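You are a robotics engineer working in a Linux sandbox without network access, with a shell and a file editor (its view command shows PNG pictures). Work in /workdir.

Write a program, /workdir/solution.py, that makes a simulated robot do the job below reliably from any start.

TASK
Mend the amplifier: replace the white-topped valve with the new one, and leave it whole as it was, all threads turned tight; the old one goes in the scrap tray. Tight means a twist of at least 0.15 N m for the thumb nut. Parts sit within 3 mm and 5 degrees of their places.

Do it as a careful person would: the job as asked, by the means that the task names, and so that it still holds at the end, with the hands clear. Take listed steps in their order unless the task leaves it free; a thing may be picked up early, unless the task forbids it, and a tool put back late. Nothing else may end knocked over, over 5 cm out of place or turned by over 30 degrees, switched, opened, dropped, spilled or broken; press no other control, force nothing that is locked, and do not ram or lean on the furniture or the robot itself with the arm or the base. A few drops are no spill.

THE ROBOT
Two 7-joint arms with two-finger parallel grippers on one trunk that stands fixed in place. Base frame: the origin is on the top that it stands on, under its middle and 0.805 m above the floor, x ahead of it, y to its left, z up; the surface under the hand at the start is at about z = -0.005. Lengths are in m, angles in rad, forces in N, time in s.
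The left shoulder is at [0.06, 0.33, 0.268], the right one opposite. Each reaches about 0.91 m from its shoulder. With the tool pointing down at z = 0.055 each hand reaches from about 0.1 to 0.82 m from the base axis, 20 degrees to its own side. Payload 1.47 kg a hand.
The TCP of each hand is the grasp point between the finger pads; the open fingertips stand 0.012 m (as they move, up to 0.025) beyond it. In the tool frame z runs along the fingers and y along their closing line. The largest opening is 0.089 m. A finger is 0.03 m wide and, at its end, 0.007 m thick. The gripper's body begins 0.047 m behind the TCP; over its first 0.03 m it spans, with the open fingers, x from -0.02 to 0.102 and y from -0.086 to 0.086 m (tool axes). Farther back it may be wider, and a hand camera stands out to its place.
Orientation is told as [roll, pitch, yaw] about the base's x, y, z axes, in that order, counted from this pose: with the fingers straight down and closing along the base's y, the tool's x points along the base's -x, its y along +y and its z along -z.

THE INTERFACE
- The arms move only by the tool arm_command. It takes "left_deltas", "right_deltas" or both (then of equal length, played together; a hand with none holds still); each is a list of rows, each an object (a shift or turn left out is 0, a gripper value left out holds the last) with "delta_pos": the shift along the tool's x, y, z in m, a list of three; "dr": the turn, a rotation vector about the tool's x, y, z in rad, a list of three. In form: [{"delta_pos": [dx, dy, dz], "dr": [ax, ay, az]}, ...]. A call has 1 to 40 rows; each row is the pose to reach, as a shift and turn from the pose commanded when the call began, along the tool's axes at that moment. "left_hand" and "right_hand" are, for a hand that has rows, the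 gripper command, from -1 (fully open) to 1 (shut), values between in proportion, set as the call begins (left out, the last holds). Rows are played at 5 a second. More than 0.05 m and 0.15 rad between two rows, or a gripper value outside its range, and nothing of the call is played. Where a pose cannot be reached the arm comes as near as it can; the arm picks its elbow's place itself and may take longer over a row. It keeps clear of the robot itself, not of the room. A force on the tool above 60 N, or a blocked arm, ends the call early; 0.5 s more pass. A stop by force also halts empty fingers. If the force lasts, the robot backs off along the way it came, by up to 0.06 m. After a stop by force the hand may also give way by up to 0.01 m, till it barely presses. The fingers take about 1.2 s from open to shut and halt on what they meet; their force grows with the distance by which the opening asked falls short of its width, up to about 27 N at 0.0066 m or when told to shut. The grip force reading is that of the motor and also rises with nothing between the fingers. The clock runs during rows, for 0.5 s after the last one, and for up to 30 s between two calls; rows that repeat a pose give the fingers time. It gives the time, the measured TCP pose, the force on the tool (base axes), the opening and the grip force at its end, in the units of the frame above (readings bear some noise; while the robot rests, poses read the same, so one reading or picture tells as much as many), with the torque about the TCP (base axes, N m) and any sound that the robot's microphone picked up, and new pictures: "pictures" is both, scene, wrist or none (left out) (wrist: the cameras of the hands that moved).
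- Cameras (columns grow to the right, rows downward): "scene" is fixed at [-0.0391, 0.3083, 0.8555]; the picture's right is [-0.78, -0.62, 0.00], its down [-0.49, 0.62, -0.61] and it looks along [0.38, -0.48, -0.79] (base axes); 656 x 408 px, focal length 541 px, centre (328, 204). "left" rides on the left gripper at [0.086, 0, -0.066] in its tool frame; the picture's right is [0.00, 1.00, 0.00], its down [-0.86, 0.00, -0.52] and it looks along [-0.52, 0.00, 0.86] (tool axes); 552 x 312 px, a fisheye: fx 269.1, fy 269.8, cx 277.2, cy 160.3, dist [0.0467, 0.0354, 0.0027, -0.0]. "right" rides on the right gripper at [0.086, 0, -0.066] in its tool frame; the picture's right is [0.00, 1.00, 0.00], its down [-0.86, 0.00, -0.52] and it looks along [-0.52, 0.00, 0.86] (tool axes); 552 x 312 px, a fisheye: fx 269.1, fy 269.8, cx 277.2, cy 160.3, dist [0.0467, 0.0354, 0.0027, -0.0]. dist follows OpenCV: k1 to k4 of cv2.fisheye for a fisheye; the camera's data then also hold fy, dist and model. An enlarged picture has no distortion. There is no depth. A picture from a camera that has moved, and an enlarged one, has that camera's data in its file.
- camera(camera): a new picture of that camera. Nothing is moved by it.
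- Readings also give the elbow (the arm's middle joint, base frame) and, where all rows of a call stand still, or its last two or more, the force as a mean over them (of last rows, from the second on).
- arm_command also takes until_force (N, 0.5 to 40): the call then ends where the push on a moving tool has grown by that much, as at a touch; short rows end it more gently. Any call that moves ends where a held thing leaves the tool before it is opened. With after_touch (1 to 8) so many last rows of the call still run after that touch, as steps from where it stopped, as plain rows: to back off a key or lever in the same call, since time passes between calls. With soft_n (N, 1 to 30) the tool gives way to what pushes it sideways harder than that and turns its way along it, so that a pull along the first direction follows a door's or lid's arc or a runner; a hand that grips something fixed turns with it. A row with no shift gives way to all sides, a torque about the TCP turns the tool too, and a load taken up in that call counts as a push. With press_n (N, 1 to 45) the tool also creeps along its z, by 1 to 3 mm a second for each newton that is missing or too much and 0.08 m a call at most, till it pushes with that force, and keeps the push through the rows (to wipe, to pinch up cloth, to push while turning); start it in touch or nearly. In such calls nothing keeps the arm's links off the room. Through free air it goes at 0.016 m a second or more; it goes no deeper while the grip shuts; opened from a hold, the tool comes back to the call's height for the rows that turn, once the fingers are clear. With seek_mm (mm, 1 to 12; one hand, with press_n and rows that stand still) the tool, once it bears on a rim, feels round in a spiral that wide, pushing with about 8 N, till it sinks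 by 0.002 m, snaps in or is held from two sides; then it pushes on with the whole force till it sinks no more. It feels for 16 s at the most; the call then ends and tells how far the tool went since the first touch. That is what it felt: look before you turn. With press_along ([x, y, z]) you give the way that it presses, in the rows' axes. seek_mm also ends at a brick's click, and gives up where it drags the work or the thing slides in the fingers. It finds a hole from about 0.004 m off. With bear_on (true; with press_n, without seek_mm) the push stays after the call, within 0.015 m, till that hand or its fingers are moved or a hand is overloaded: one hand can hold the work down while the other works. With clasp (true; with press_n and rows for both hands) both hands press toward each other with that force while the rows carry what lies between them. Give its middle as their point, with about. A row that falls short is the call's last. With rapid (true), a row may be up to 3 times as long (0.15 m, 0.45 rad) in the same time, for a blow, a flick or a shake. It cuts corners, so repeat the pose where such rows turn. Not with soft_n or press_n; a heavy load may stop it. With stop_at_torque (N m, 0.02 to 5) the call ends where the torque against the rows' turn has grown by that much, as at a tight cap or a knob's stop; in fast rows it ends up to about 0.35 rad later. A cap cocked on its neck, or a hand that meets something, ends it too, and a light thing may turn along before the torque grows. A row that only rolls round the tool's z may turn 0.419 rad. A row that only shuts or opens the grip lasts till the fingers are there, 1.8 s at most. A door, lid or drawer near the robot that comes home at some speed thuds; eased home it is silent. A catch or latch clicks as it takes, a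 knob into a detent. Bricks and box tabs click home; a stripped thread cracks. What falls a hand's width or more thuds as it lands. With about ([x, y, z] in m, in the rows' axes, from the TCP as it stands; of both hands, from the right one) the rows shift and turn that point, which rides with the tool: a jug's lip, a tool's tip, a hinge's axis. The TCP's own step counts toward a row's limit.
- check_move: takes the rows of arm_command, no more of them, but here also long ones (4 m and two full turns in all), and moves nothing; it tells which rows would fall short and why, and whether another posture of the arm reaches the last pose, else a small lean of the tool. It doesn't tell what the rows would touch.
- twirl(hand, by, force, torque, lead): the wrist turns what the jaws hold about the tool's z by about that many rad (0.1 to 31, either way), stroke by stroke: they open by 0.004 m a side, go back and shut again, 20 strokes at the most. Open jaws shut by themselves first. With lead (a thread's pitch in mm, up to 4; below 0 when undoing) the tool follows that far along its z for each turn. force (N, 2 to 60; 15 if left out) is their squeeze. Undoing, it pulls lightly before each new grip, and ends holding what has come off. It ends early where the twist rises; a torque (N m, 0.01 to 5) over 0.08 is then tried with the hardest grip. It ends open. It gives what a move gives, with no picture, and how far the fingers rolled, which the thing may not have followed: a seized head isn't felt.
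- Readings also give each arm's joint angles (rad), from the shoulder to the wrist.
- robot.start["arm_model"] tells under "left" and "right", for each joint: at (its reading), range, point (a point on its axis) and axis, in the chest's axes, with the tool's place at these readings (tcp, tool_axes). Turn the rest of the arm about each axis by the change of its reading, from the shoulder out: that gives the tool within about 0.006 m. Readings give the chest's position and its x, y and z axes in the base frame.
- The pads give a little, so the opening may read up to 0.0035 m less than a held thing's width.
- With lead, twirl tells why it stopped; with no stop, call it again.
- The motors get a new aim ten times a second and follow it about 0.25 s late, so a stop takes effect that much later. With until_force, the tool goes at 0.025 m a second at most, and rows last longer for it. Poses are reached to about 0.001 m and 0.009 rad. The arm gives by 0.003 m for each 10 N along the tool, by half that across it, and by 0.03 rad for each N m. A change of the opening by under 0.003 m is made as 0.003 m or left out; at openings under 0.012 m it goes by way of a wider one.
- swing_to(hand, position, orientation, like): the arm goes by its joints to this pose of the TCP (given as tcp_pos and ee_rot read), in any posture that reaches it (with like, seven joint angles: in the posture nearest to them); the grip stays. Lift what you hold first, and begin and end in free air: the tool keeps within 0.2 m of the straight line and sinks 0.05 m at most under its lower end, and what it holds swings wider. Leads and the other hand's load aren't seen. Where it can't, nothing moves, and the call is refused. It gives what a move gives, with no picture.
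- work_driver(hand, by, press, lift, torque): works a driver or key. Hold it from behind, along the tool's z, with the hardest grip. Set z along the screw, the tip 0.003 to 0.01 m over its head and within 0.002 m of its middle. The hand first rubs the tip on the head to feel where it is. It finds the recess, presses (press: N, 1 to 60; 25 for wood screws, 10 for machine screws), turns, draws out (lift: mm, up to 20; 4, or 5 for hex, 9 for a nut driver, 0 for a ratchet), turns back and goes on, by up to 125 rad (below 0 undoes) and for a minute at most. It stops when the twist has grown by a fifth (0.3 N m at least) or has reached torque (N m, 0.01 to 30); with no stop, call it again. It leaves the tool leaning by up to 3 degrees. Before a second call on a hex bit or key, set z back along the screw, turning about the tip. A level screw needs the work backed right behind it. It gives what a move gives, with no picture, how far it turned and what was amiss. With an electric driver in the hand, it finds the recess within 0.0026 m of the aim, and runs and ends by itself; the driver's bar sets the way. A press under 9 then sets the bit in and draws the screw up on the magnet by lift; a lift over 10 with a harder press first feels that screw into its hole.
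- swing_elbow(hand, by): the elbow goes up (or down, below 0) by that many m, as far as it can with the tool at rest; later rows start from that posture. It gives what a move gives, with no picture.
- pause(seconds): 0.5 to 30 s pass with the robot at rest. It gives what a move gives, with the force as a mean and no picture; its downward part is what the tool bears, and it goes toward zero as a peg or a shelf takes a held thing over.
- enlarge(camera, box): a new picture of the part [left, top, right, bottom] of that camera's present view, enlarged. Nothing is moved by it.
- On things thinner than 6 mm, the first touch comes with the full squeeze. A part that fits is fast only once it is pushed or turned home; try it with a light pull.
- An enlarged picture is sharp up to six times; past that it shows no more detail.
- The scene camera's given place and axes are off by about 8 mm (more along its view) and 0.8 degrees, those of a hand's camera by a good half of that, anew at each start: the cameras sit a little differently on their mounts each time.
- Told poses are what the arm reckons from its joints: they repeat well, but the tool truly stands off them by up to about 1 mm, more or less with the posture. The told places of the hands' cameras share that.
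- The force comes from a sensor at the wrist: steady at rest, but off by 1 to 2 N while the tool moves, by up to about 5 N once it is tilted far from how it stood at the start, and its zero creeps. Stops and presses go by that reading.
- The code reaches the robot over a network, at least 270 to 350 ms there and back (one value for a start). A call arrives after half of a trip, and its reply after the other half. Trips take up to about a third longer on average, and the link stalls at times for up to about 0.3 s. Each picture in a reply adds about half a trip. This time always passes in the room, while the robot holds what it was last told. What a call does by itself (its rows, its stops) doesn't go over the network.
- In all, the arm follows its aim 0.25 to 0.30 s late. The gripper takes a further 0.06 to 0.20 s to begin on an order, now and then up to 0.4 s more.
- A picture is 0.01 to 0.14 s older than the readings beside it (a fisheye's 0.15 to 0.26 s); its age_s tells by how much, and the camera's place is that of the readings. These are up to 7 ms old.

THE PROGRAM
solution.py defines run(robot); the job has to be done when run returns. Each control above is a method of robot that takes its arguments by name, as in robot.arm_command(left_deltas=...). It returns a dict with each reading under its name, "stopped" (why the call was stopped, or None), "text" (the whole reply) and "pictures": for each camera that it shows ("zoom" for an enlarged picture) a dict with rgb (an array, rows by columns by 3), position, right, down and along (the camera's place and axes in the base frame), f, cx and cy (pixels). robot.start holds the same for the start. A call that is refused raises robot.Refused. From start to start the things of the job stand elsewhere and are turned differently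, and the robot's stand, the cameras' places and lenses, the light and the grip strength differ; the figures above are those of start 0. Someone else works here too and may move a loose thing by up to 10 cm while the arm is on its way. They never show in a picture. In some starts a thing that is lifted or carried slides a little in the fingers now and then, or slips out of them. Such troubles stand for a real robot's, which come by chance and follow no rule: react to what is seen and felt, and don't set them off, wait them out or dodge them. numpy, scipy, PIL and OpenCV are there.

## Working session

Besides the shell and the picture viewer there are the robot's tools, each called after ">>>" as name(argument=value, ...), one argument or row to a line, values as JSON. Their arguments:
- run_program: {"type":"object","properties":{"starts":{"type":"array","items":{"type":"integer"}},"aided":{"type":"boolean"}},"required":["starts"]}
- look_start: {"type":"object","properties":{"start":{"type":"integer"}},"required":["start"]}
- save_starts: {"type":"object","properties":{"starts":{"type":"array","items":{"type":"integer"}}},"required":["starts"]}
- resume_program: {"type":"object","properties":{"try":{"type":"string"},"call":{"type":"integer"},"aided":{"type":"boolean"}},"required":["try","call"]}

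Start 0 reads:
clock: 0.0
left_tcp_pos: [0.3582, 0.1576, 0.4014]
left_ee_rot: [0.0, 0.0, 0.0]
left_ft_force: [0.0, 0.1, 0.0]
left_ft_torque: [-0.01, 0.0, 0.0]
left_width: 0.0888
left_grip_force: 0.1
left_joint angles: [0.979, -0.449, -0.328, 1.944, -0.14, 1.623, -2.468]
left_elbow: [0.0279, 0.4078, 0.5542]
right_tcp_pos: [0.3569, -0.1602, 0.419]
right_ee_rot: [0.0, 0.0, 0.0]
right_ft_force: [0.1, 0.1, -0.1]
right_ft_torque: [-0.01, 0.01, 0.0]
right_width: 0.0888
right_grip_force: 0.0
right_joint angles: [1.105, -0.459, -0.408, 1.883, -0.178, 1.682, -2.428]
right_elbow: [0.0399, -0.4171, 0.552]
chest position: [0.0001, 0.0001, 0.268]
chest axes: [[1.0, -0.0001, 0.0], [0.0001, 1.0, 0.0], [0.0, 0.0, 1.0]]
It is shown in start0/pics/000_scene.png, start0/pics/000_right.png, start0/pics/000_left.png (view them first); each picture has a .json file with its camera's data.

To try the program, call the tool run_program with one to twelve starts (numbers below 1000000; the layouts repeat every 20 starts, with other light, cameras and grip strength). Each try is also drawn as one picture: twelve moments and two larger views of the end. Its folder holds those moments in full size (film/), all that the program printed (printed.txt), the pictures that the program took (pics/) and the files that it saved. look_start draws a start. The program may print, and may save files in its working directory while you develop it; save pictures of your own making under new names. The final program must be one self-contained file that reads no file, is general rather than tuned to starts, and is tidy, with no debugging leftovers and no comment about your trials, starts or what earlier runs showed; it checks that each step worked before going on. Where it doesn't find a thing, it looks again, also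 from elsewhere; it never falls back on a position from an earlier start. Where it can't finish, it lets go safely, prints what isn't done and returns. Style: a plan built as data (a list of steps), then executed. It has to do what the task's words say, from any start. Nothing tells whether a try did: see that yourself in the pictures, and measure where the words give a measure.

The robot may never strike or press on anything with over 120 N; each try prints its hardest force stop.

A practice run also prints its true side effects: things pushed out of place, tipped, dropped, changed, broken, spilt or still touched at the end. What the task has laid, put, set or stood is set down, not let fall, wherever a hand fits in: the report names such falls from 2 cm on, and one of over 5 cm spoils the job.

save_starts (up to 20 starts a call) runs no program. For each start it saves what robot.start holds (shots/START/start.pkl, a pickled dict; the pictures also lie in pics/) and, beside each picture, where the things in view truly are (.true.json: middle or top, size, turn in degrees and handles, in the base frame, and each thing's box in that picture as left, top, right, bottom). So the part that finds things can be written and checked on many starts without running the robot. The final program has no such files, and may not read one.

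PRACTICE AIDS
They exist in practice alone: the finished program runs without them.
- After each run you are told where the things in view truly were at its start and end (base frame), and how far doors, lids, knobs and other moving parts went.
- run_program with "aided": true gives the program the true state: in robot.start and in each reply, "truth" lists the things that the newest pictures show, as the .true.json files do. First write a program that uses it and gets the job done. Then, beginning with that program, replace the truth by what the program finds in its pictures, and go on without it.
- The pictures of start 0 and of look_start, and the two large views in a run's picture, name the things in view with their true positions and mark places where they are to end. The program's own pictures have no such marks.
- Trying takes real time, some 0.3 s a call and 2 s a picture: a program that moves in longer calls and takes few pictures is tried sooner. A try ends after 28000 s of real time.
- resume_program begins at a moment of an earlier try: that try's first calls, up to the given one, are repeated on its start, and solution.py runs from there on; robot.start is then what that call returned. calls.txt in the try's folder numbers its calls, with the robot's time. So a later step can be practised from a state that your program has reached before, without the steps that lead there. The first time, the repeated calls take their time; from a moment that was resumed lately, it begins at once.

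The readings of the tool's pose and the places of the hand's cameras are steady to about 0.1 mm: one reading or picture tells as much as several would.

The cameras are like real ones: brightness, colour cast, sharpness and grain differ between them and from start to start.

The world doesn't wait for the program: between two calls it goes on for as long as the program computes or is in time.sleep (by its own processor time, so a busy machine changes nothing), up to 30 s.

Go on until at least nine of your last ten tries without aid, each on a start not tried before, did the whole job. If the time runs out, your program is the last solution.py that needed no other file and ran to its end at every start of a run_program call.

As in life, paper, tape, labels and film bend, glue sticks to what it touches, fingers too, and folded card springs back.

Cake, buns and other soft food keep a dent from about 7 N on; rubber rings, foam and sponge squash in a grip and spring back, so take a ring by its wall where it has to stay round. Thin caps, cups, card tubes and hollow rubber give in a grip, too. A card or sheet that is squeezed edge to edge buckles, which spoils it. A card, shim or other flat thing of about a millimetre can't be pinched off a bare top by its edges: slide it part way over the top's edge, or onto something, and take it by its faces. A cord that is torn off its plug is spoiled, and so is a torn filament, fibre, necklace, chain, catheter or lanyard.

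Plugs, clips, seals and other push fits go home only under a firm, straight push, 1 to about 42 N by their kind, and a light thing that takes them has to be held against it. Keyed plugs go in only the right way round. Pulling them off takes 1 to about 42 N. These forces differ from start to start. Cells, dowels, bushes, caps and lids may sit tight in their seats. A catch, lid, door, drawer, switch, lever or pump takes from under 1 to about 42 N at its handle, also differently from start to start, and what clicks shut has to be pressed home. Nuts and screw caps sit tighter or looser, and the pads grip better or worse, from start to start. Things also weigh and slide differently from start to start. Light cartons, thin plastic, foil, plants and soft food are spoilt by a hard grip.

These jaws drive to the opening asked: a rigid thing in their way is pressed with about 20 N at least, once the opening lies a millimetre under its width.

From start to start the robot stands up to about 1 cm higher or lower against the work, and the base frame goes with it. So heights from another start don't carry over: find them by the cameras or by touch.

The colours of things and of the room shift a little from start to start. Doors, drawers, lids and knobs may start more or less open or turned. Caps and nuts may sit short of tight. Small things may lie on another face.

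```bash
cd /workdir; ls -laR . | head -50; cat start0/pics/*.json
```

```text
.:
total 16
drwxr-xr-x  4 agent agent 4096 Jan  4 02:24 .
drwxr-xr-x 22 root  root  4096 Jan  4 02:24 ..
drwxr-xr-x  2 agent agent 4096 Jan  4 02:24 pics
drwxr-xr-x  3 agent agent 4096 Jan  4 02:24 start0

./pics:
total 8
drwxr-xr-x 2 agent agent 4096 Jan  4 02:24 .
drwxr-xr-x 4 agent agent 4096 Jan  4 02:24 ..

./start0:
total 12
drwxr-xr-x 3 agent agent 4096 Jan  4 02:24 .
drwxr-xr-x 4 agent agent 4096 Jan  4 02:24 ..
drwxr-xr-x 2 agent agent 4096 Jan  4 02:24 pics

./start0/pics:
total 932
drwxr-xr-x 2 agent agent   4096 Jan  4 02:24 .
drwxr-xr-x 3 agent agent   4096 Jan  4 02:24 ..
-rw-r--r-- 1 agent agent    269 Jan  1  1970 000_left.json
-rw-r--r-- 1 agent agent 265195 Jan  1  1970 000_left.png
-rw-r--r-- 1 agent agent    269 Jan  1  1970 000_right.json
-rw-r--r-- 1 agent agent 264644 Jan  1  1970 000_right.png
-rw-r--r-- 1 agent agent    200 Jan  1  1970 000_scene.json
-rw-r--r-- 1 agent agent 398491 Jan  1  1970 000_scene.png
{"position": [0.2714, 0.1564, 0.4664], "right": [0.0009, 1.0, 0.0002], "down": [0.8564, -0.0008, 0.5164], "along": [0.5164, -0.0002, -0.8564], "f": 269.1, "cx": 277.2, "cy": 160.3, "fy": 269.8, "dist": [0.0467, 0.0354, 0.0027, -0.0], "model": "fisheye", "age_s": 0.184}{"position": [0.2699, -0.161, 0.4846], "right": [-0.0002, 1.0, -0.0002], "down": [0.8561, 0.0003, 0.5168], "along": [0.5168, 0.0001, -0.8561], "f": 269.1, "cx": 277.2, "cy": 160.3, "fy": 269.8, "dist": [0.0467, 0.0354, 0.0027, -0.0], "model": "fisheye", "age_s": 0.194}{"position": [-0.0391, 0.3083, 0.8555], "right": [-0.7838, -0.6211, 0.0], "down": [-0.4924, 0.6213, -0.6095], "along": [0.3785, -0.4777, -0.7928], "f": 541.1, "cx": 328.0, "cy": 204.0, "age_s": 0.017}
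```

View /workdir/start0/pics/000_scene.png

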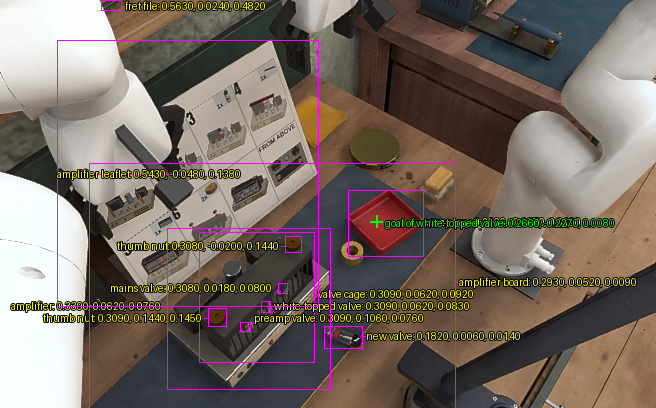

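View /workdir/start0/pics/000_right.png

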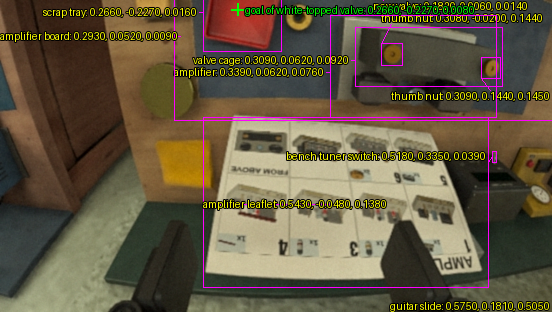

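View /workdir/start0/pics/000_left.png

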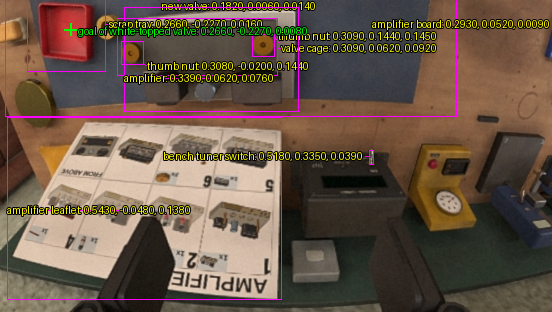

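>>> save_starts(
  starts=[0,1,2,3,4,5,6,7,8,9,10,11,12,13,14,15,16,17,18,19],
)

```text
shots/0: start.pkl, pics/000_scene.true.json, pics/000_right.true.json, pics/000_left.true.json
shots/1: start.pkl, pics/000_scene.true.json, pics/000_right.true.json, pics/000_left.true.json
shots/2: start.pkl, pics/000_scene.true.json, pics/000_right.true.json, pics/000_left.true.json
shots/3: start.pkl, pics/000_scene.true.json, pics/000_right.true.json, pics/000_left.true.json
shots/4: start.pkl, pics/000_scene.true.json, pics/000_right.true.json, pics/000_left.true.json
shots/5: start.pkl, 
shots/6: start.pkl, pics/000_scene.true.json, pics/000_right.true.json, pics/000_left.true.json
shots/7: start.pkl, pics/000_scene.true.json, pics/000_right.true.json, pics/000_left.true.json
shots/8: start.pkl, pics/000_scene.true.json, pics/000_right.true.json, pics/000_left.true.json
shots/9: start.pkl, pics/000_scene.true.json, pics/000_right.true.json, pics/000_left.true.json
shots/10: start.pkl, pics/000_scene.true.json, pics/000_right.true.json, pics/000_left.true.json
shots/11: start.pkl, pics/000_scene.true.json, pics/000_right.true.json, pics/000_left.true.json
shots/12: start.pkl, pics/000_scene.true.json, pics/000_right.true.json, pics/000_left.true.json
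shots/13: start.pkl, pics/000_scene.true.json, pics/000_right.true.json, pics/000_left.true.json
shots/14: start.pkl, pics/000_scene.true.json, pics/000_right.true.json, pics/000_left.true.json
shots/15: start.pkl, pics/000_scene.true.json, pics/000_right.true.json, pics/000_left.true.json
shots/16: start.pkl, pics/000_scene.true.json, pics/000_right.true.json, pics/000_left.true.json
shots/17: start.pkl, pics/000_scene.true.json, pics/000_right.true.json, pics/000_left.true.json
shots/18: start.pkl, pics/000_scene.true.json, pics/000_right.true.json, pics/000_left.true.json
shots/19: start.pkl, pics/000_scene.true.json, pics/000_right.true.json, pics/000_left.true.json
```

>>> look_start(
  start=1,
)

```text
clock: 0.0
left_tcp_pos: [0.373, 0.1187, 0.3364]
left_ee_rot: [0.0, 0.0, 0.0]
left_ft_force: [-0.1, 0.0, 0.2]
left_ft_torque: [-0.01, -0.02, 0.0]
left_width: 0.0888
left_grip_force: 0.2
left_joint angles: [0.864, -0.353, -0.223, 2.073, -0.077, 1.412, -2.475]
left_elbow: [0.0339, 0.3779, 0.561]
right_tcp_pos: [0.4412, -0.2252, 0.3544]
right_ee_rot: [0.0, -0.002, -0.002]
right_ft_force: [0.0, 0.1, 0.1]
right_ft_torque: [-0.01, 0.0, 0.0]
right_width: 0.0888
right_grip_force: 0.1
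right_joint angles: [1.566, -0.602, -0.941, 1.939, -0.476, 1.585, -2.429]
right_elbow: [0.1019, -0.4708, 0.527]
chest position: [0.0001, 0.0001, 0.2678]
chest axes: [[1.0, -0.0001, 0.0], [0.0001, 1.0, 0.0], [0.0, 0.0, 1.0]]
pictures: runs/002_start1/pics/000_scene.png, runs/002_start1/pics/000_right.png, runs/002_start1/pics/000_left.png
```

```bash
cd /workdir; ls -R shots/0 shots/5; cat shots/0/pics/000_scene.true.json; python3 -c "
import pickle
s=pickle.load(open('shots/0/start.pkl','rb'))
for k,v in s.items():
    if k!='pictures': print(k,v)
print({k:{a:(b if a!='rgb' else b.shape) for a,b in v.items()} for k,v in s['pictures'].items()})
s=pickle.load(open('shots/5/start.pkl','rb'))
print(s)
"; nproc; free -g; python3 -V; pip list 2>/dev/null
```

```text
shots/0:
pics
start.pkl

shots/0/pics:
000_left.json
000_left.png
000_left.true.json
000_right.json
000_right.png
000_right.true.json
000_scene.json
000_scene.png
000_scene.true.json

shots/5:
pics
start.pkl

shots/5/pics:
000_left.json
000_left.png
000_right.json
000_right.png
000_scene.json
000_scene.png
{"time_s": 0.0, "things": [{"name": "valve cage", "centre": [0.309, 0.062, 0.092], "size": [0.194, 0.054, 0.091], "yaw": -90.0, "tilt": 0, "foot_top_z": [0.047, 0.138], "box": [199, 232, 314, 362]}, {"name": "preamp valve", "centre": [0.309, 0.106, 0.076], "size": [0.021, 0.021, 0.056], "yaw": -90.0, "tilt": 0, "foot_top_z": [0.048, 0.104], "box": [240, 322, 250, 331]}, {"name": "mains valve", "centre": [0.308, 0.018, 0.08], "size": [0.021, 0.021, 0.065], "yaw": -90.0, "tilt": 0, "foot_top_z": [0.048, 0.113], "box": [278, 283, 287, 293]}, {"name": "new valve", "centre": [0.182, 0.006, 0.014], "size": [0.021, 0.021, 0.07], "yaw": -73.0, "tilt": 90, "foot_top_z": [0.001, 0.027], "box": [324, 326, 362, 348]}, {"name":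 "thumb nut", "centre": [0.309, 0.144, 0.145], "size": [0.023, 0.023, 0.013], "yaw": 70.0, "tilt": 0, "foot_top_z": [0.138, 0.151], "box": [208, 308, 226, 326]}, {"name": "thumb nut", "centre": [0.308, -0.02, 0.144], "size": [0.023, 0.023, 0.013], "yaw": -90.0, "tilt": 0, "foot_top_z": [0.138, 0.151], "box": [285, 236, 301, 252]}, {"name": "white-topped valve", "centre": [0.309, 0.062, 0.083], "size": [0.021, 0.021, 0.07], "yaw": -90.0, "tilt": 0, "foot_top_z": [0.048, 0.118], "box": [261, 301, 270, 312]}, {"name": "scrap tray", "top": [0.266, -0.227, 0.008], "size": [0.1, 0.09], "yaw": 77.0}, {"name": "fret file", "centre": [0.563, 0.024, 0.482], "size": [0.2, 0.022, 0.021], "yaw": -83.0, "tilt": 3, "foot_top_z": [0.466, 0.499], "box": [101, 0, 121, 10]}, {"name": "guitar slide", "centre": [0.575, 0.181, 0.505], "size": [0.025, 0.025, 0.06], "yaw": -91.0, "tilt": 0, "foot_top_z": [0.475, 0.535]}, {"name": "amplifier", "centre": [0.339, 0.062, 0.076], "size": [0.25, 0.14, 0.145], "yaw": -90.0, "tilt": 0, "foot_top_z": [0.004, 0.149], "box": [167, 228, 330, 389]}, {"name": "amplifier leaflet", "centre": [0.543, -0.048, 0.138], "size": [0.42, 0.145, 0.287], "yaw": -94.0, "tilt": 0, "foot_top_z": [-0.005, 0.282], "box": [57, 40, 318, 306]}, {"name": "amplifier board", "centre": [0.293, 0.052, 0.009], "size": [0.74, 0.26, 0.029], "yaw": -90.0, "tilt": 0, "foot_top_z": [-0.005, 0.024], "box": [89, 163, 455, 408]}, {"name": "scrap tray", "centre": [0.266, -0.227, 0.016], "size": [0.11, 0.1, 0.025], "yaw": 77.0, "tilt": 0, "foot_top_z": [0.004, 0.029], "box": [348, 190, 423, 256]}, {"name": "bench tuner switch", "centre": [0.518, 0.335, 0.039], "handles": [[0.512, 0.336, 0.037]], "moves": "turns", "axis": [0.01, 1.0, 0.0], "pivot": [0.533, 0.335, 0.047], "now": -0.0, "shut_open":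 [0.0, 50.0]}]}stopped None
text clock: 0.0
left_tcp_pos: [0.3582, 0.1576, 0.4014]
left_ee_rot: [0.0, 0.0, 0.0]
left_ft_force: [0.0, 0.1, 0.0]
left_ft_torque: [-0.01, 0.0, 0.0]
left_width: 0.0888
left_grip_force: 0.1
left_joint angles: [0.979, -0.449, -0.328, 1.944, -0.14, 1.623, -2.468]
left_elbow: [0.0279, 0.4078, 0.5542]
right_tcp_pos: [0.3569, -0.1602, 0.419]
right_ee_rot: [0.0, 0.0, 0.0]
right_ft_force: [0.1, 0.1, -0.1]
right_ft_torque: [-0.01, 0.01, 0.0]
right_width: 0.0888
right_grip_force: 0.0
right_joint angles: [1.105, -0.459, -0.408, 1.883, -0.178, 1.682, -2.428]
right_elbow: [0.0399, -0.4171, 0.552]
chest position: [0.0001, 0.0001, 0.268]
chest axes: [[1.0, -0.0001, 0.0], [0.0001, 1.0, 0.0], [0.0, 0.0, 1.0]]
clock 0.0
left_tcp_pos [0.3582, 0.1576, 0.4014]
left_ee_rot [0.0, 0.0, 0.0]
left_ft_force [0.0, 0.1, 0.0]
left_ft_torque [-0.01, 0.0, 0.0]
left_width 0.0888
left_grip_force 0.1
left_joint angles [0.979, -0.449, -0.328, 1.944, -0.14, 1.623, -2.468]
left_elbow [0.0279, 0.4078, 0.5542]
right_tcp_pos [0.3569, -0.1602, 0.419]
right_ee_rot [0.0, 0.0, 0.0]
right_ft_force [0.1, 0.1, -0.1]
right_ft_torque [-0.01, 0.01, 0.0]
right_width 0.0888
right_grip_force 0.0
right_joint angles [1.105, -0.459, -0.408, 1.883, -0.178, 1.682, -2.428]
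right_elbow [0.0399, -0.4171, 0.552]
chest position [0.0001, 0.0001, 0.268]
chest axes [[1.0, -0.0001, 0.0], [0.0001, 1.0, 0.0], [0.0, 0.0, 1.0]]
arm_model {'left': {'at': [0.97843, -0.4482, -0.32742, 1.94499, -0.13963, 1.62385, -2.46807], 'range': [[-3.05433, 3.05433], [-2.02458, 2.05949], [-3.05433, 3.05433], [-0.05236, 3.15905], [-3.05433, 3.05433], [-1.65806, 3.10669], [-3.05433, 3.05433]], 'point': [[0.06, 0.33, 0.0], [0.06, 0.33, 0.0], [-0.0109, 0.4353, 0.2641], [0.0281, 0.4076, 0.2856], [0.299, 0.2051, 0.3803], [0.299, 0.2051, 0.3803], [0.3583, 0.1577, 0.2833]], 'axis': [[0.0, 0.0, -1.0], [0.8296, 0.5584, 0.0], [0.242, -0.3595, -0.9012], [0.6237, 0.7691, -0.1393], [-0.7803, 0.6232, -0.0526], [0.6241, 0.7813, -0.0003], [0.0005, 0.0, 1.0]], 'slides': [False, False, False, False, False, False, False], 'tcp': [0.3582, 0.1577, 0.1335], 'tool_axes': [[-1.0, 0.0005, 0.0005], [0.0005, 1.0, 0.0], [-0.0005, 0.0, -1.0]]}, 'right': {'at': [1.1041, -0.45885, -0.40928, 1.88356, -0.1782, 1.6818, -2.42863], 'range': [[-3.05433, 3.05433], [-2.02458, 2.05949], [-3.05433, 3.05433], [-0.05236, 3.15905], [-3.05433, 3.05433], [-1.65806, 3.10669], [-3.05433, 3.05433]], 'point': [[0.06, -0.33, 0.0], [0.06, -0.33, 0.0], [0.0016, -0.4459, 0.2627], [0.0397, -0.4167, 0.2841], [0.2997, -0.2099, 0.3978], [0.2997, -0.2099, 0.3978], [0.3572, -0.1602, 0.3008]], 'axis': [[0.0, 0.0, 1.0], [-0.8931, 0.4499, 0.0], [-0.1993, -0.3956, 0.8966], [-0.6588, 0.7313, 0.1762], [0.7515, 0.6503, 0.1107], [-0.6544, 0.7562, 0.0], [-0.0001, -0.0001, -1.0]], 'slides': [False, False, False, False, False, False, False], 'tcp': [0.3571, -0.1602, 0.151], 'tool_axes': [[-1.0, -0.0003, 0.0001], [-0.0003, 1.0, -0.0001], [-0.0001, -0.0001, -1.0]]}}
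{'scene': {'position': array([-0.0391,  0.3083,  0.8555]), 'right': array([-0.7838, -0.6211,  0.    ]), 'down': array([-0.4924,  0.6213, -0.6095]), 'along': array([ 0.3785, -0.4777, -0.7928]), 'f': 541.1, 'cx': 328.0, 'cy': 204.0, 'age_s': 0.017, 'rgb': (408, 656, 3)}, 'right': {'position': array([ 0.2699, -0.161 ,  0.4846]), 'right': array([-2.e-04,  1.e+00, -2.e-04]), 'down': array([8.561e-01, 3.000e-04, 5.168e-01]), 'along': array([ 5.168e-01,  1.000e-04, -8.561e-01]), 'f': 269.1, 'cx': 277.2, 'cy': 160.3, 'fy': 269.8, 'dist': array([ 0.0467,  0.0354,  0.0027, -0.    ]), 'model': 'fisheye', 'age_s': 0.194, 'rgb': (312, 552, 3)}, 'left': {'position': array([0.2714, 0.1564, 0.4664]), 'right': array([9.e-04, 1.e+00, 2.e-04]), 'down': array([ 8.564e-01, -8.000e-04,  5.164e-01]), 'along': array([ 5.164e-01, -2.000e-04, -8.564e-01]), 'f': 269.1, 'cx': 277.2, 'cy': 160.3, 'fy': 269.8, 'dist': array([ 0.0467,  0.0354,  0.0027, -0.    ]), 'model': 'fisheye', 'age_s': 0.184, 'rgb': (312, 552, 3)}}
{'stopped': None, 'text': 'clock: 0.0\nleft_tcp_pos: [0.3166, 0.2312, 0.3804]\nleft_ee_rot: [0.002, -0.002, 0.002]\nleft_ft_force: [0.0, 0.1, 0.0]\nleft_ft_torque: [0.0, 0.0, 0.0]\nleft_width: 0.0888\nleft_grip_force: 0.0\nleft_joint angles: [0.808, -0.7, -0.267, 2.175, -0.175, 1.648, -2.552]\nleft_elbow: [-0.0339, 0.4479, 0.525]\nright_tcp_pos: [0.3164, -0.0482, 0.3886]\nright_ee_rot: [0.0, 0.0, 0.0]\nright_ft_force: [0.1, 0.0, -0.2]\nright_ft_torque: [0.0, 0.0, 0.0]\nright_width: 0.0888\nright_grip_force: 0.2\nright_joint angles: [0.707, -0.309, 0.101, 1.894, 0.031, 1.557, -2.34]\nright_elbow: [0.027, -0.3521, 0.5629]\nchest position: [-0.0001, -0.0001, 0.2679]\nchest axes: [[1.0, 0.0001, 0.0], [-0.0001, 1.0, 0.0], [0.0, 0.0, 1.0]]', 'clock': 0.0, 'left_tcp_pos': [0.3166, 0.2312, 0.3804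], 'left_ee_rot': [0.002, -0.002, 0.002], 'left_ft_force': [0.0, 0.1, 0.0], 'left_ft_torque': [0.0, 0.0, 0.0], 'left_width': 0.0888, 'left_grip_force': 0.0, 'left_joint angles': [0.808, -0.7, -0.267, 2.175, -0.175, 1.648, -2.552], 'left_elbow': [-0.0339, 0.4479, 0.525], 'right_tcp_pos': [0.3164, -0.0482, 0.3886], 'right_ee_rot': [0.0, 0.0, 0.0], 'right_ft_force': [0.1, 0.0, -0.2], 'right_ft_torque': [0.0, 0.0, 0.0], 'right_width': 0.0888, 'right_grip_force': 0.2, 'right_joint angles': [0.707, -0.309, 0.101, 1.894, 0.031, 1.557, -2.34], 'right_elbow': [0.027, -0.3521, 0.5629], 'chest position': [-0.0001, -0.0001, 0.2679], 'chest axes': [[1.0, 0.0001, 0.0], [-0.0001, 1.0, 0.0], [0.0, 0.0, 1.0]], 'pictures': {'scene': {'position': array([-0.1604, -0.2664,  0.8287]), 'right': array([ 0.5995, -0.8004,  0.    ]), 'down': array([-0.6272, -0.4698, -0.6211]), 'along': array([ 0.4971,  0.3724, -0.7837]), 'f': 503.1, 'cx': 328.0, 'cy': 204.0, 'age_s': 0.015, 'rgb': array([[[ 61,  70,  91],
        [ 63,  71,  93],
        [ 42,  49,  68],
        ...,
        [ 50,  27,  20],
        [ 52,  29,  21],
        [ 50,  28,  19]],

       [[ 68,  75,  97],
        [ 52,  59,  79],
        [ 28,  35,  53],
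        ...,
        [ 50,  27,  20],
        [ 51,  28,  21],
        [ 53,  30,  22]],

       [[ 58,  66,  86],
        [ 32,  40,  58],
        [ 24,  32,  47],
        ...,
        [ 51,  27,  20],
        [ 50,  28,  20],
        [ 50,  29,  20]],

       ...,

       [[115,  88,  62],
        [115,  88,  61],
        [113,  87,  59],
        ...,
        [251, 241, 247],
        [253, 242, 249],
        [250, 238, 244]],

       [[117,  89,  62],
        [117,  89,  62],
        [114,  87,  60],
        ...,
        [251, 241, 247],
        [252, 241, 247],
        [250, 239, 245]],

       [[119,  90,  63],
        [117,  89,  62],
        [115,  87,  60],
        ...,
        [253, 240, 248],
        [252, 239, 245],
        [250, 239, 245]]], shape=(408, 656, 3), dtype=uint8)}, 'right': {'position': array([ 0.2293, -0.0491,  0.454 ]), 'right': array([ 3.e-04,  1.e+00, -7.e-04]), 'down': array([8.554e-01, 1.000e-04, 5.181e-01]), 'along': array([ 5.181e-01, -7.000e-04, -8.554e-01]), 'f': 269.1, 'cx': 277.2, 'cy': 160.3, 'fy': 269.8, 'dist': array([ 0.0467,  0.0354,  0.0027, -0.    ]), 'model': 'fisheye', 'age_s': 0.211, 'rgb': array([[[ 36,  22,   0],
        [ 38,  23,   1],
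        [ 39,  23,   1],
        ...,
        [ 73,  51,  27],
        [ 75,  54,  30],
        [ 78,  57,  31]],

       [[ 38,  22,   0],
        [ 38,  22,   0],
        [ 39,  23,   0],
        ...,
        [ 72,  50,  27],
        [ 74,  52,  30],
        [ 76,  55,  30]],

       [[ 40,  25,   1],
        [ 40,  25,   2],
        [ 39,  22,   0],
        ...,
        [ 73,  52,  28],
        [ 73,  52,  28],
        [ 73,  51,  28]],

       ...,

       [[184, 162, 145],
        [181, 159, 141],
        [178, 155, 137],
        ...,
        [ 75,  63,  51],
        [ 78,  66,  54],
        [ 80,  68,  56]],

       [[182, 161, 143],
        [179, 157, 138],
        [175, 152, 134],
        ...,
        [ 70,  58,  45],
        [ 74,  62,  49],
        [ 76,  64,  51]],

       [[178, 157, 138],
        [175, 153, 134],
        [171, 148, 129],
        ...,
        [ 66,  54,  41],
        [ 67,  56,  43],
        [ 69,  58,  44]]], shape=(312, 552, 3), dtype=uint8)}, 'left': {'position': array([0.2302, 0.2299, 0.4446]), 'right': array([-8.e-04,  1.e+00,  8.e-04]), 'down': array([8.541e-01, 3.000e-04, 5.201e-01]), 'along': array([ 0.5201,  0.0011, -0.8541]), 'f': 269.1, 'cx': 277.2, 'cy': 160.3, 'fy': 269.8, 'dist': array([ 0.0467,  0.0354,  0.0027, -0.    ]), 'model': 'fisheye', 'age_s': 0.197, 'rgb': array([[[105,  96,  88],
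        [110, 101,  93],
        [107,  98,  90],
        ...,
        [154, 113,  65],
        [156, 115,  68],
        [155, 114,  66]],

       [[109, 100,  92],
        [116, 106,  99],
        [114, 104,  96],
        ...,
        [154, 116,  67],
        [155, 116,  68],
        [157, 115,  66]],

       [[113, 104,  96],
        [113, 104,  96],
        [111, 101,  92],
        ...,
        [151, 112,  64],
        [156, 116,  70],
        [157, 115,  67]],

       ...,

       [[111,  95,  72],
        [118, 100,  79],
        [131, 113,  90],
        ...,
        [ 84,  70,  57],
        [ 88,  74,  60],
        [ 93,  79,  63]],

       [[127, 111,  86],
        [133, 115,  92],
        [140, 124,  99],
        ...,
        [ 83,  70,  56],
        [ 88,  75,  60],
        [ 91,  78,  62]],

       [[129, 111,  87],
        [140, 121,  98],
        [151, 133, 110],
        ...,
        [ 82,  69,  56],
        [ 89,  74,  59],
        [ 87,  73,  58]]], shape=(312, 552, 3), dtype=uint8)}}, 'arm_model': {'left': {'at': [0.80861, -0.70058, -0.26773, 2.17468, -0.17401, 1.64777, -2.55167], 'range': [[-3.05433, 3.05433], [-2.02458, 2.05949], [-3.05433, 3.05433], [-0.05236, 3.15905], [-3.05433, 3.05433], [-1.65806, 3.10669], [-3.05433, 3.05433]], 'point': [[0.06, 0.33, 0.0], [0.06, 0.33, 0.0], [-0.0704, 0.4666, 0.224], [-0.0337, 0.4482, 0.2567], [0.2528, 0.273, 0.3594], [0.2528, 0.273, 0.3594], [0.3162, 0.231, 0.2625]], 'axis': [[0.0, 0.0, -1.0], [0.7233, 0.6906, 0.0], [0.4452, -0.4663, -0.7644], [0.5579, 0.8122, -0.1706], [-0.8294, 0.5533, -0.0778], [0.5548, 0.832, 0.0022], [-0.002, -0.0013, 1.0]], 'slides': [False, False, False, False, False, False, False], 'tcp': [0.3165, 0.2312, 0.1127], 'tool_axes': [[-1.0, -0.0018, -0.002], [-0.0018, 1.0, 0.0013], [0.002, 0.0013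, -1.0]]}, 'right': {'at': [0.70686, -0.30945, 0.10071, 1.89351, 0.03089, 1.55614, -2.33961], 'range': [[-3.05433, 3.05433], [-2.02458, 2.05949], [-3.05433, 3.05433], [-0.05236, 3.15905], [-3.05433, 3.05433], [-1.65806, 3.10669], [-3.05433, 3.05433]], 'point': [[0.06, -0.33, 0.0], [0.06, -0.33, 0.0], [-0.0079, -0.3879, 0.2791], [0.0266, -0.3516, 0.295], [0.2637, -0.1029, 0.3674], [0.2637, -0.1029, 0.3674], [0.3165, -0.0483, 0.2704]], 'axis': [[0.0, 0.0, 1.0], [-0.6494, 0.7604, 0.0], [-0.2316, -0.1978, 0.9525], [-0.719, 0.6944, -0.0306], [0.6949, 0.7189, -0.0148], [-0.719, 0.695, 0.0003], [-0.0003, 0.0001, -1.0]], 'slides': [False, False, False, False, False, False, False], 'tcp': [0.3164, -0.0483, 0.1206], 'tool_axes': [[-1.0, -0.0005, 0.0003], [-0.0005, 1.0, 0.0001], [-0.0003, 0.0001, -1.0]]}}}
2
               total        used        free      shared  buff/cache   available
Mem:               3           0           3           0           0           3
Swap:              0           0           0
Python 3.13.15
```

```bash
cd /workdir; mkdir -p w; cat > w/mont.py <<'E'
import sys
from PIL import Image
def mont(files,out,cols=2,scale=1):
    ims=[Image.open(f).convert('RGB') for f in files]
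    ims=[i.resize((int(i.width*scale),int(i.height*scale)),Image.LANCZOS) for i in ims]
    w=max(i.width for i in ims);h=max(i.height for i in ims)
    rows=(len(ims)+cols-1)//cols
    M=Image.new('RGB',(w*cols,h*rows))
    for k,i in enumerate(ims): M.paste(i,((k%cols)*w,(k//cols)*h))
    M.save(out)
if __name__=='__main__':
    mont(sys.argv[4:],sys.argv[1],int(sys.argv[2]),float(sys.argv[3]))
E
python3 w/mont.py w/a.png 3 1 shots/{0,1,2,3,4,5,6,7,8}/pics/000_scene.png
python3 w/mont.py w/b.png 3 1 shots/{9,10,11,12,13,14,15,16,17,18,19}/pics/000_scene.png
python3 -c "
import json,glob
for s in range(20):
    seen={}
    for f in glob.glob(f'shots/{s}/pics/*.true.json'):
        for t in json.load(open(f))['things']:
            seen[(t['name'],str(t.get('centre',t.get('top'))))]=t
    print('---',s)
    for k in sorted(seen):
        t=seen[k]
        print('  ',t['name'],t.get('centre',t.get('top')),t.get('size'),t.get('yaw'),t.get('tilt'),t.get('foot_top_z'))
" > w/truth.txt; head -80 w/truth.txt; python3 -c "import cv2,scipy,numpy;print(cv2.__version__,scipy.__version__,numpy.__version__)"; python3 -c "import matplotlib"
```

```text
--- 0
   amplifier [0.339, 0.062, 0.076] [0.25, 0.14, 0.145] -90.0 0 [0.004, 0.149]
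   amplifier board [0.293, 0.052, 0.009] [0.74, 0.26, 0.029] -90.0 0 [-0.005, 0.024]
   amplifier leaflet [0.543, -0.048, 0.138] [0.42, 0.145, 0.287] -94.0 0 [-0.005, 0.282]
   bench tuner switch [0.518, 0.335, 0.039] None None None None
   fret file [0.563, 0.024, 0.482] [0.2, 0.022, 0.021] -83.0 3 [0.466, 0.499]
   guitar slide [0.575, 0.181, 0.505] [0.025, 0.025, 0.06] -91.0 0 [0.475, 0.535]
   mains valve [0.308, 0.018, 0.08] [0.021, 0.021, 0.065] -90.0 0 [0.048, 0.113]
   new valve [0.182, 0.006, 0.014] [0.021, 0.021, 0.07] -73.0 90 [0.001, 0.027]
   preamp valve [0.309, 0.106, 0.076] [0.021, 0.021, 0.056] -90.0 0 [0.048, 0.104]
   scrap tray [0.266, -0.227, 0.008] [0.1, 0.09] 77.0 None None
   scrap tray [0.266, -0.227, 0.016] [0.11, 0.1, 0.025] 77.0 0 [0.004, 0.029]
   thumb nut [0.308, -0.02, 0.144] [0.023, 0.023, 0.013] -90.0 0 [0.138, 0.151]
   thumb nut [0.309, 0.144, 0.145] [0.023, 0.023, 0.013] 70.0 0 [0.138, 0.151]
   valve cage [0.309, 0.062, 0.092] [0.194, 0.054, 0.091] -90.0 0 [0.047, 0.138]
   white-topped valve [0.309, 0.062, 0.083] [0.021, 0.021, 0.07] -90.0 0 [0.048, 0.118]
--- 1
   amplifier [0.365, 0.02, 0.077] [0.25, 0.14, 0.145] -96.0 0 [0.004, 0.149]
   amplifier board [0.319, 0.016, 0.01] [0.74, 0.26, 0.029] -96.0 0 [-0.005, 0.024]
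   amplifier leaflet [0.55, -0.135, 0.139] [0.42, 0.145, 0.287] -103.0 0 [-0.005, 0.282]
   bench tuner switch [0.572, 0.274, 0.04] None None None None
   fret rubber [0.541, -0.271, 0.488] [0.07, 0.03, 0.025] -93.0 0 [0.475, 0.5]
   mains valve [0.33, -0.02, 0.081] [0.021, 0.021, 0.065] -96.0 0 [0.049, 0.114]
   new valve [0.298, -0.14, 0.015] [0.021, 0.021, 0.07] 52.0 90 [0.002, 0.027]
   open wax tin [0.38, -0.424, 0.005] [0.11, 0.107, 0.02] -96.0 0 [-0.005, 0.015]
   polishing cloth [0.548, -0.43, -0.001] None None None None
   preamp valve [0.34, 0.068, 0.077] [0.021, 0.021, 0.056] -96.0 0 [0.049, 0.105]
   scrap tray [0.316, -0.281, 0.008] [0.1, 0.09] -96.0 None None
   scrap tray [0.316, -0.281, 0.017] [0.11, 0.1, 0.025] -96.0 0 [0.004, 0.029]
   thumb nut [0.326, -0.058, 0.145] [0.023, 0.023, 0.013] -96.0 0 [0.138, 0.151]
   thumb nut [0.344, 0.105, 0.145] [0.023, 0.023, 0.013] -96.0 0 [0.138, 0.151]
   valve cage [0.335, 0.024, 0.093] [0.194, 0.054, 0.091] -96.0 0 [0.047, 0.138]
   white-topped valve [0.335, 0.024, 0.084] [0.021, 0.021, 0.07] -96.0 0 [0.049, 0.119]
--- 2
   amplifier [0.329, 0.121, 0.076] [0.25, 0.14, 0.145] -92.0 0 [0.004, 0.149]
   amplifier board [0.284, 0.112, 0.009] [0.74, 0.26, 0.029] -92.0 0 [-0.005, 0.024]
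   amplifier leaflet [0.528, 0.008, 0.138] [0.42, 0.145, 0.287] -96.0 0 [-0.005, 0.281]
   battery tester test button [0.541, 0.537, 0.036] None None None None
   bench tuner switch [0.514, 0.391, 0.039] None None None None
   new valve [0.318, -0.04, 0.014] [0.021, 0.021, 0.07] 82.0 90 [0.003, 0.025]
   open wax tin [0.383, -0.321, 0.005] [0.11, 0.107, 0.02] -92.0 0 [-0.005, 0.015]
   scrap tray [0.234, -0.164, 0.008] [0.1, 0.09] -94.0 None None
   scrap tray [0.234, -0.164, 0.016] [0.11, 0.1, 0.025] -94.0 0 [0.004, 0.029]
   thumb nut [0.297, 0.04, 0.145] [0.023, 0.023, 0.013] 117.0 0 [0.139, 0.152]
   thumb nut [0.302, 0.204, 0.144] [0.023, 0.023, 0.013] -92.0 0 [0.137, 0.15]
   valve cage [0.299, 0.122, 0.092] [0.194, 0.054, 0.091] -92.0 0 [0.047, 0.137]
--- 3
   amplifier [0.387, 0.124, 0.074] [0.25, 0.14, 0.145] -93.0 0 [0.002, 0.147]
   amplifier board [0.342, 0.116, 0.007] [0.74, 0.26, 0.029] -93.0 0 [-0.007, 0.022]
   amplifier leaflet [0.597, -0.001, 0.136] [0.42, 0.145, 0.287] -100.0 0 [-0.007, 0.28]
   felt polishing block [0.268, -0.31, 0.011] [0.065, 0.045, 0.036] -93.0 0 [-0.007, 0.029]
   fret rubber [0.591, -0.223, 0.485] [0.07, 0.03, 0.025] -74.0 0 [0.473, 0.498]
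   mains valve [0.355, 0.082, 0.078] [0.021, 0.021, 0.065] -93.0 0 [0.046, 0.111]
   new valve [0.215, -0.069, 0.012] [0.021, 0.021, 0.07] -8.0 90 [0.001, 0.023]
   open wax tin [0.428, -0.319, 0.003] [0.11, 0.107, 0.02] -93.0 0 [-0.007, 0.013]
   preamp valve [0.359, 0.17, 0.074] [0.021, 0.021, 0.056] -93.0 0 [0.046, 0.102]
   punch stand [0.67, -0.231, 0.499] [0.17, 0.06, 0.052] 83.0 0 [0.473, 0.525]
   scrap tray [0.356, -0.18, 0.006] [0.1, 0.09] -93.0 None None
   scrap tray [0.356, -0.18, 0.014] [0.11, 0.1, 0.025] -93.0 0 [0.002, 0.027]
   thumb nut [0.353, 0.044, 0.144] [0.023, 0.023, 0.013] 177.0 0 [0.137, 0.15]
   thumb nut [0.362, 0.208, 0.143] [0.023, 0.023, 0.013] 1.0 0 [0.137, 0.15]
   valve cage [0.357, 0.126, 0.09] [0.194, 0.054, 0.091] -93.0 0 [0.045, 0.136]
   white-topped valve [0.357, 0.126, 0.081] [0.021, 0.021, 0.07] -93.0 0 [0.046, 0.116]
--- 4
   fret file [0.567, 0.052, 0.481] [0.2, 0.022, 0.021] -89.0 3 [0.465, 0.497]
   fret rubber [0.534, -0.209, 0.486] [0.07, 0.03, 0.025] -98.0 0 [0.473, 0.498]
   guitar slide [0.606, 0.237, 0.503] [0.025, 0.025, 0.06] -97.0 0 [0.473, 0.533]
   guitar slide [0.612, 0.295, 0.503] [0.025, 0.025, 0.06] -94.0 0 [0.473, 0.533]
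   guitar slide [0.616, 0.357, 0.503] [0.025, 0.025, 0.06] -93.0 0 [0.473, 0.533]
   guitar slide [0.666, 0.231, 0.503] [0.025, 0.025, 0.06] -97.0 0 [0.473, 0.533]
   guitar slide [0.678, 0.35, 0.503] [0.025, 0.025, 0.06] -98.0 0 [0.473, 0.533]
   mains valve [0.324, 0.102, 0.079] [0.021, 0.021, 0.065] -96.0 0 [0.047, 0.112]
   new valve [0.211, 0.003, 0.013] [0.021, 0.021, 0.07] 55.0 90 [0.002, 0.024]
   preamp valve [0.333, 0.189, 0.075] [0.021, 0.021, 0.056] -96.0 0 [0.047, 0.103]
   punch stand [0.61, -0.195, 0.499] [0.17, 0.06, 0.052] 89.0 0 [0.473, 0.525]
   scrap tray [0.311, -0.159, 0.006] [0.1, 0.09] -96.0 None None
   thumb nut [0.32, 0.064, 0.143] [0.023, 0.023, 0.013] 22.0 0 [0.137, 0.15]
   thumb nut [0.337, 0.227, 0.144] [0.023, 0.023, 0.013] -72.0 0 [0.137, 0.15]
   valve cage [0.329, 0.146, 0.091] [0.194, 0.054, 0.091] -96.0 0 [0.045, 0.136]
   white-topped valve [0.329, 0.146, 0.082] [0.021, 0.021, 0.07] -96.0 0 [0.047, 0.117]
4.12.0 1.16.1 2.3.5Traceback (most recent call last):
  File "<string>", line 1, in <module>
    import matplotlib
ModuleNotFoundError: No module named 'matplotlib'
```

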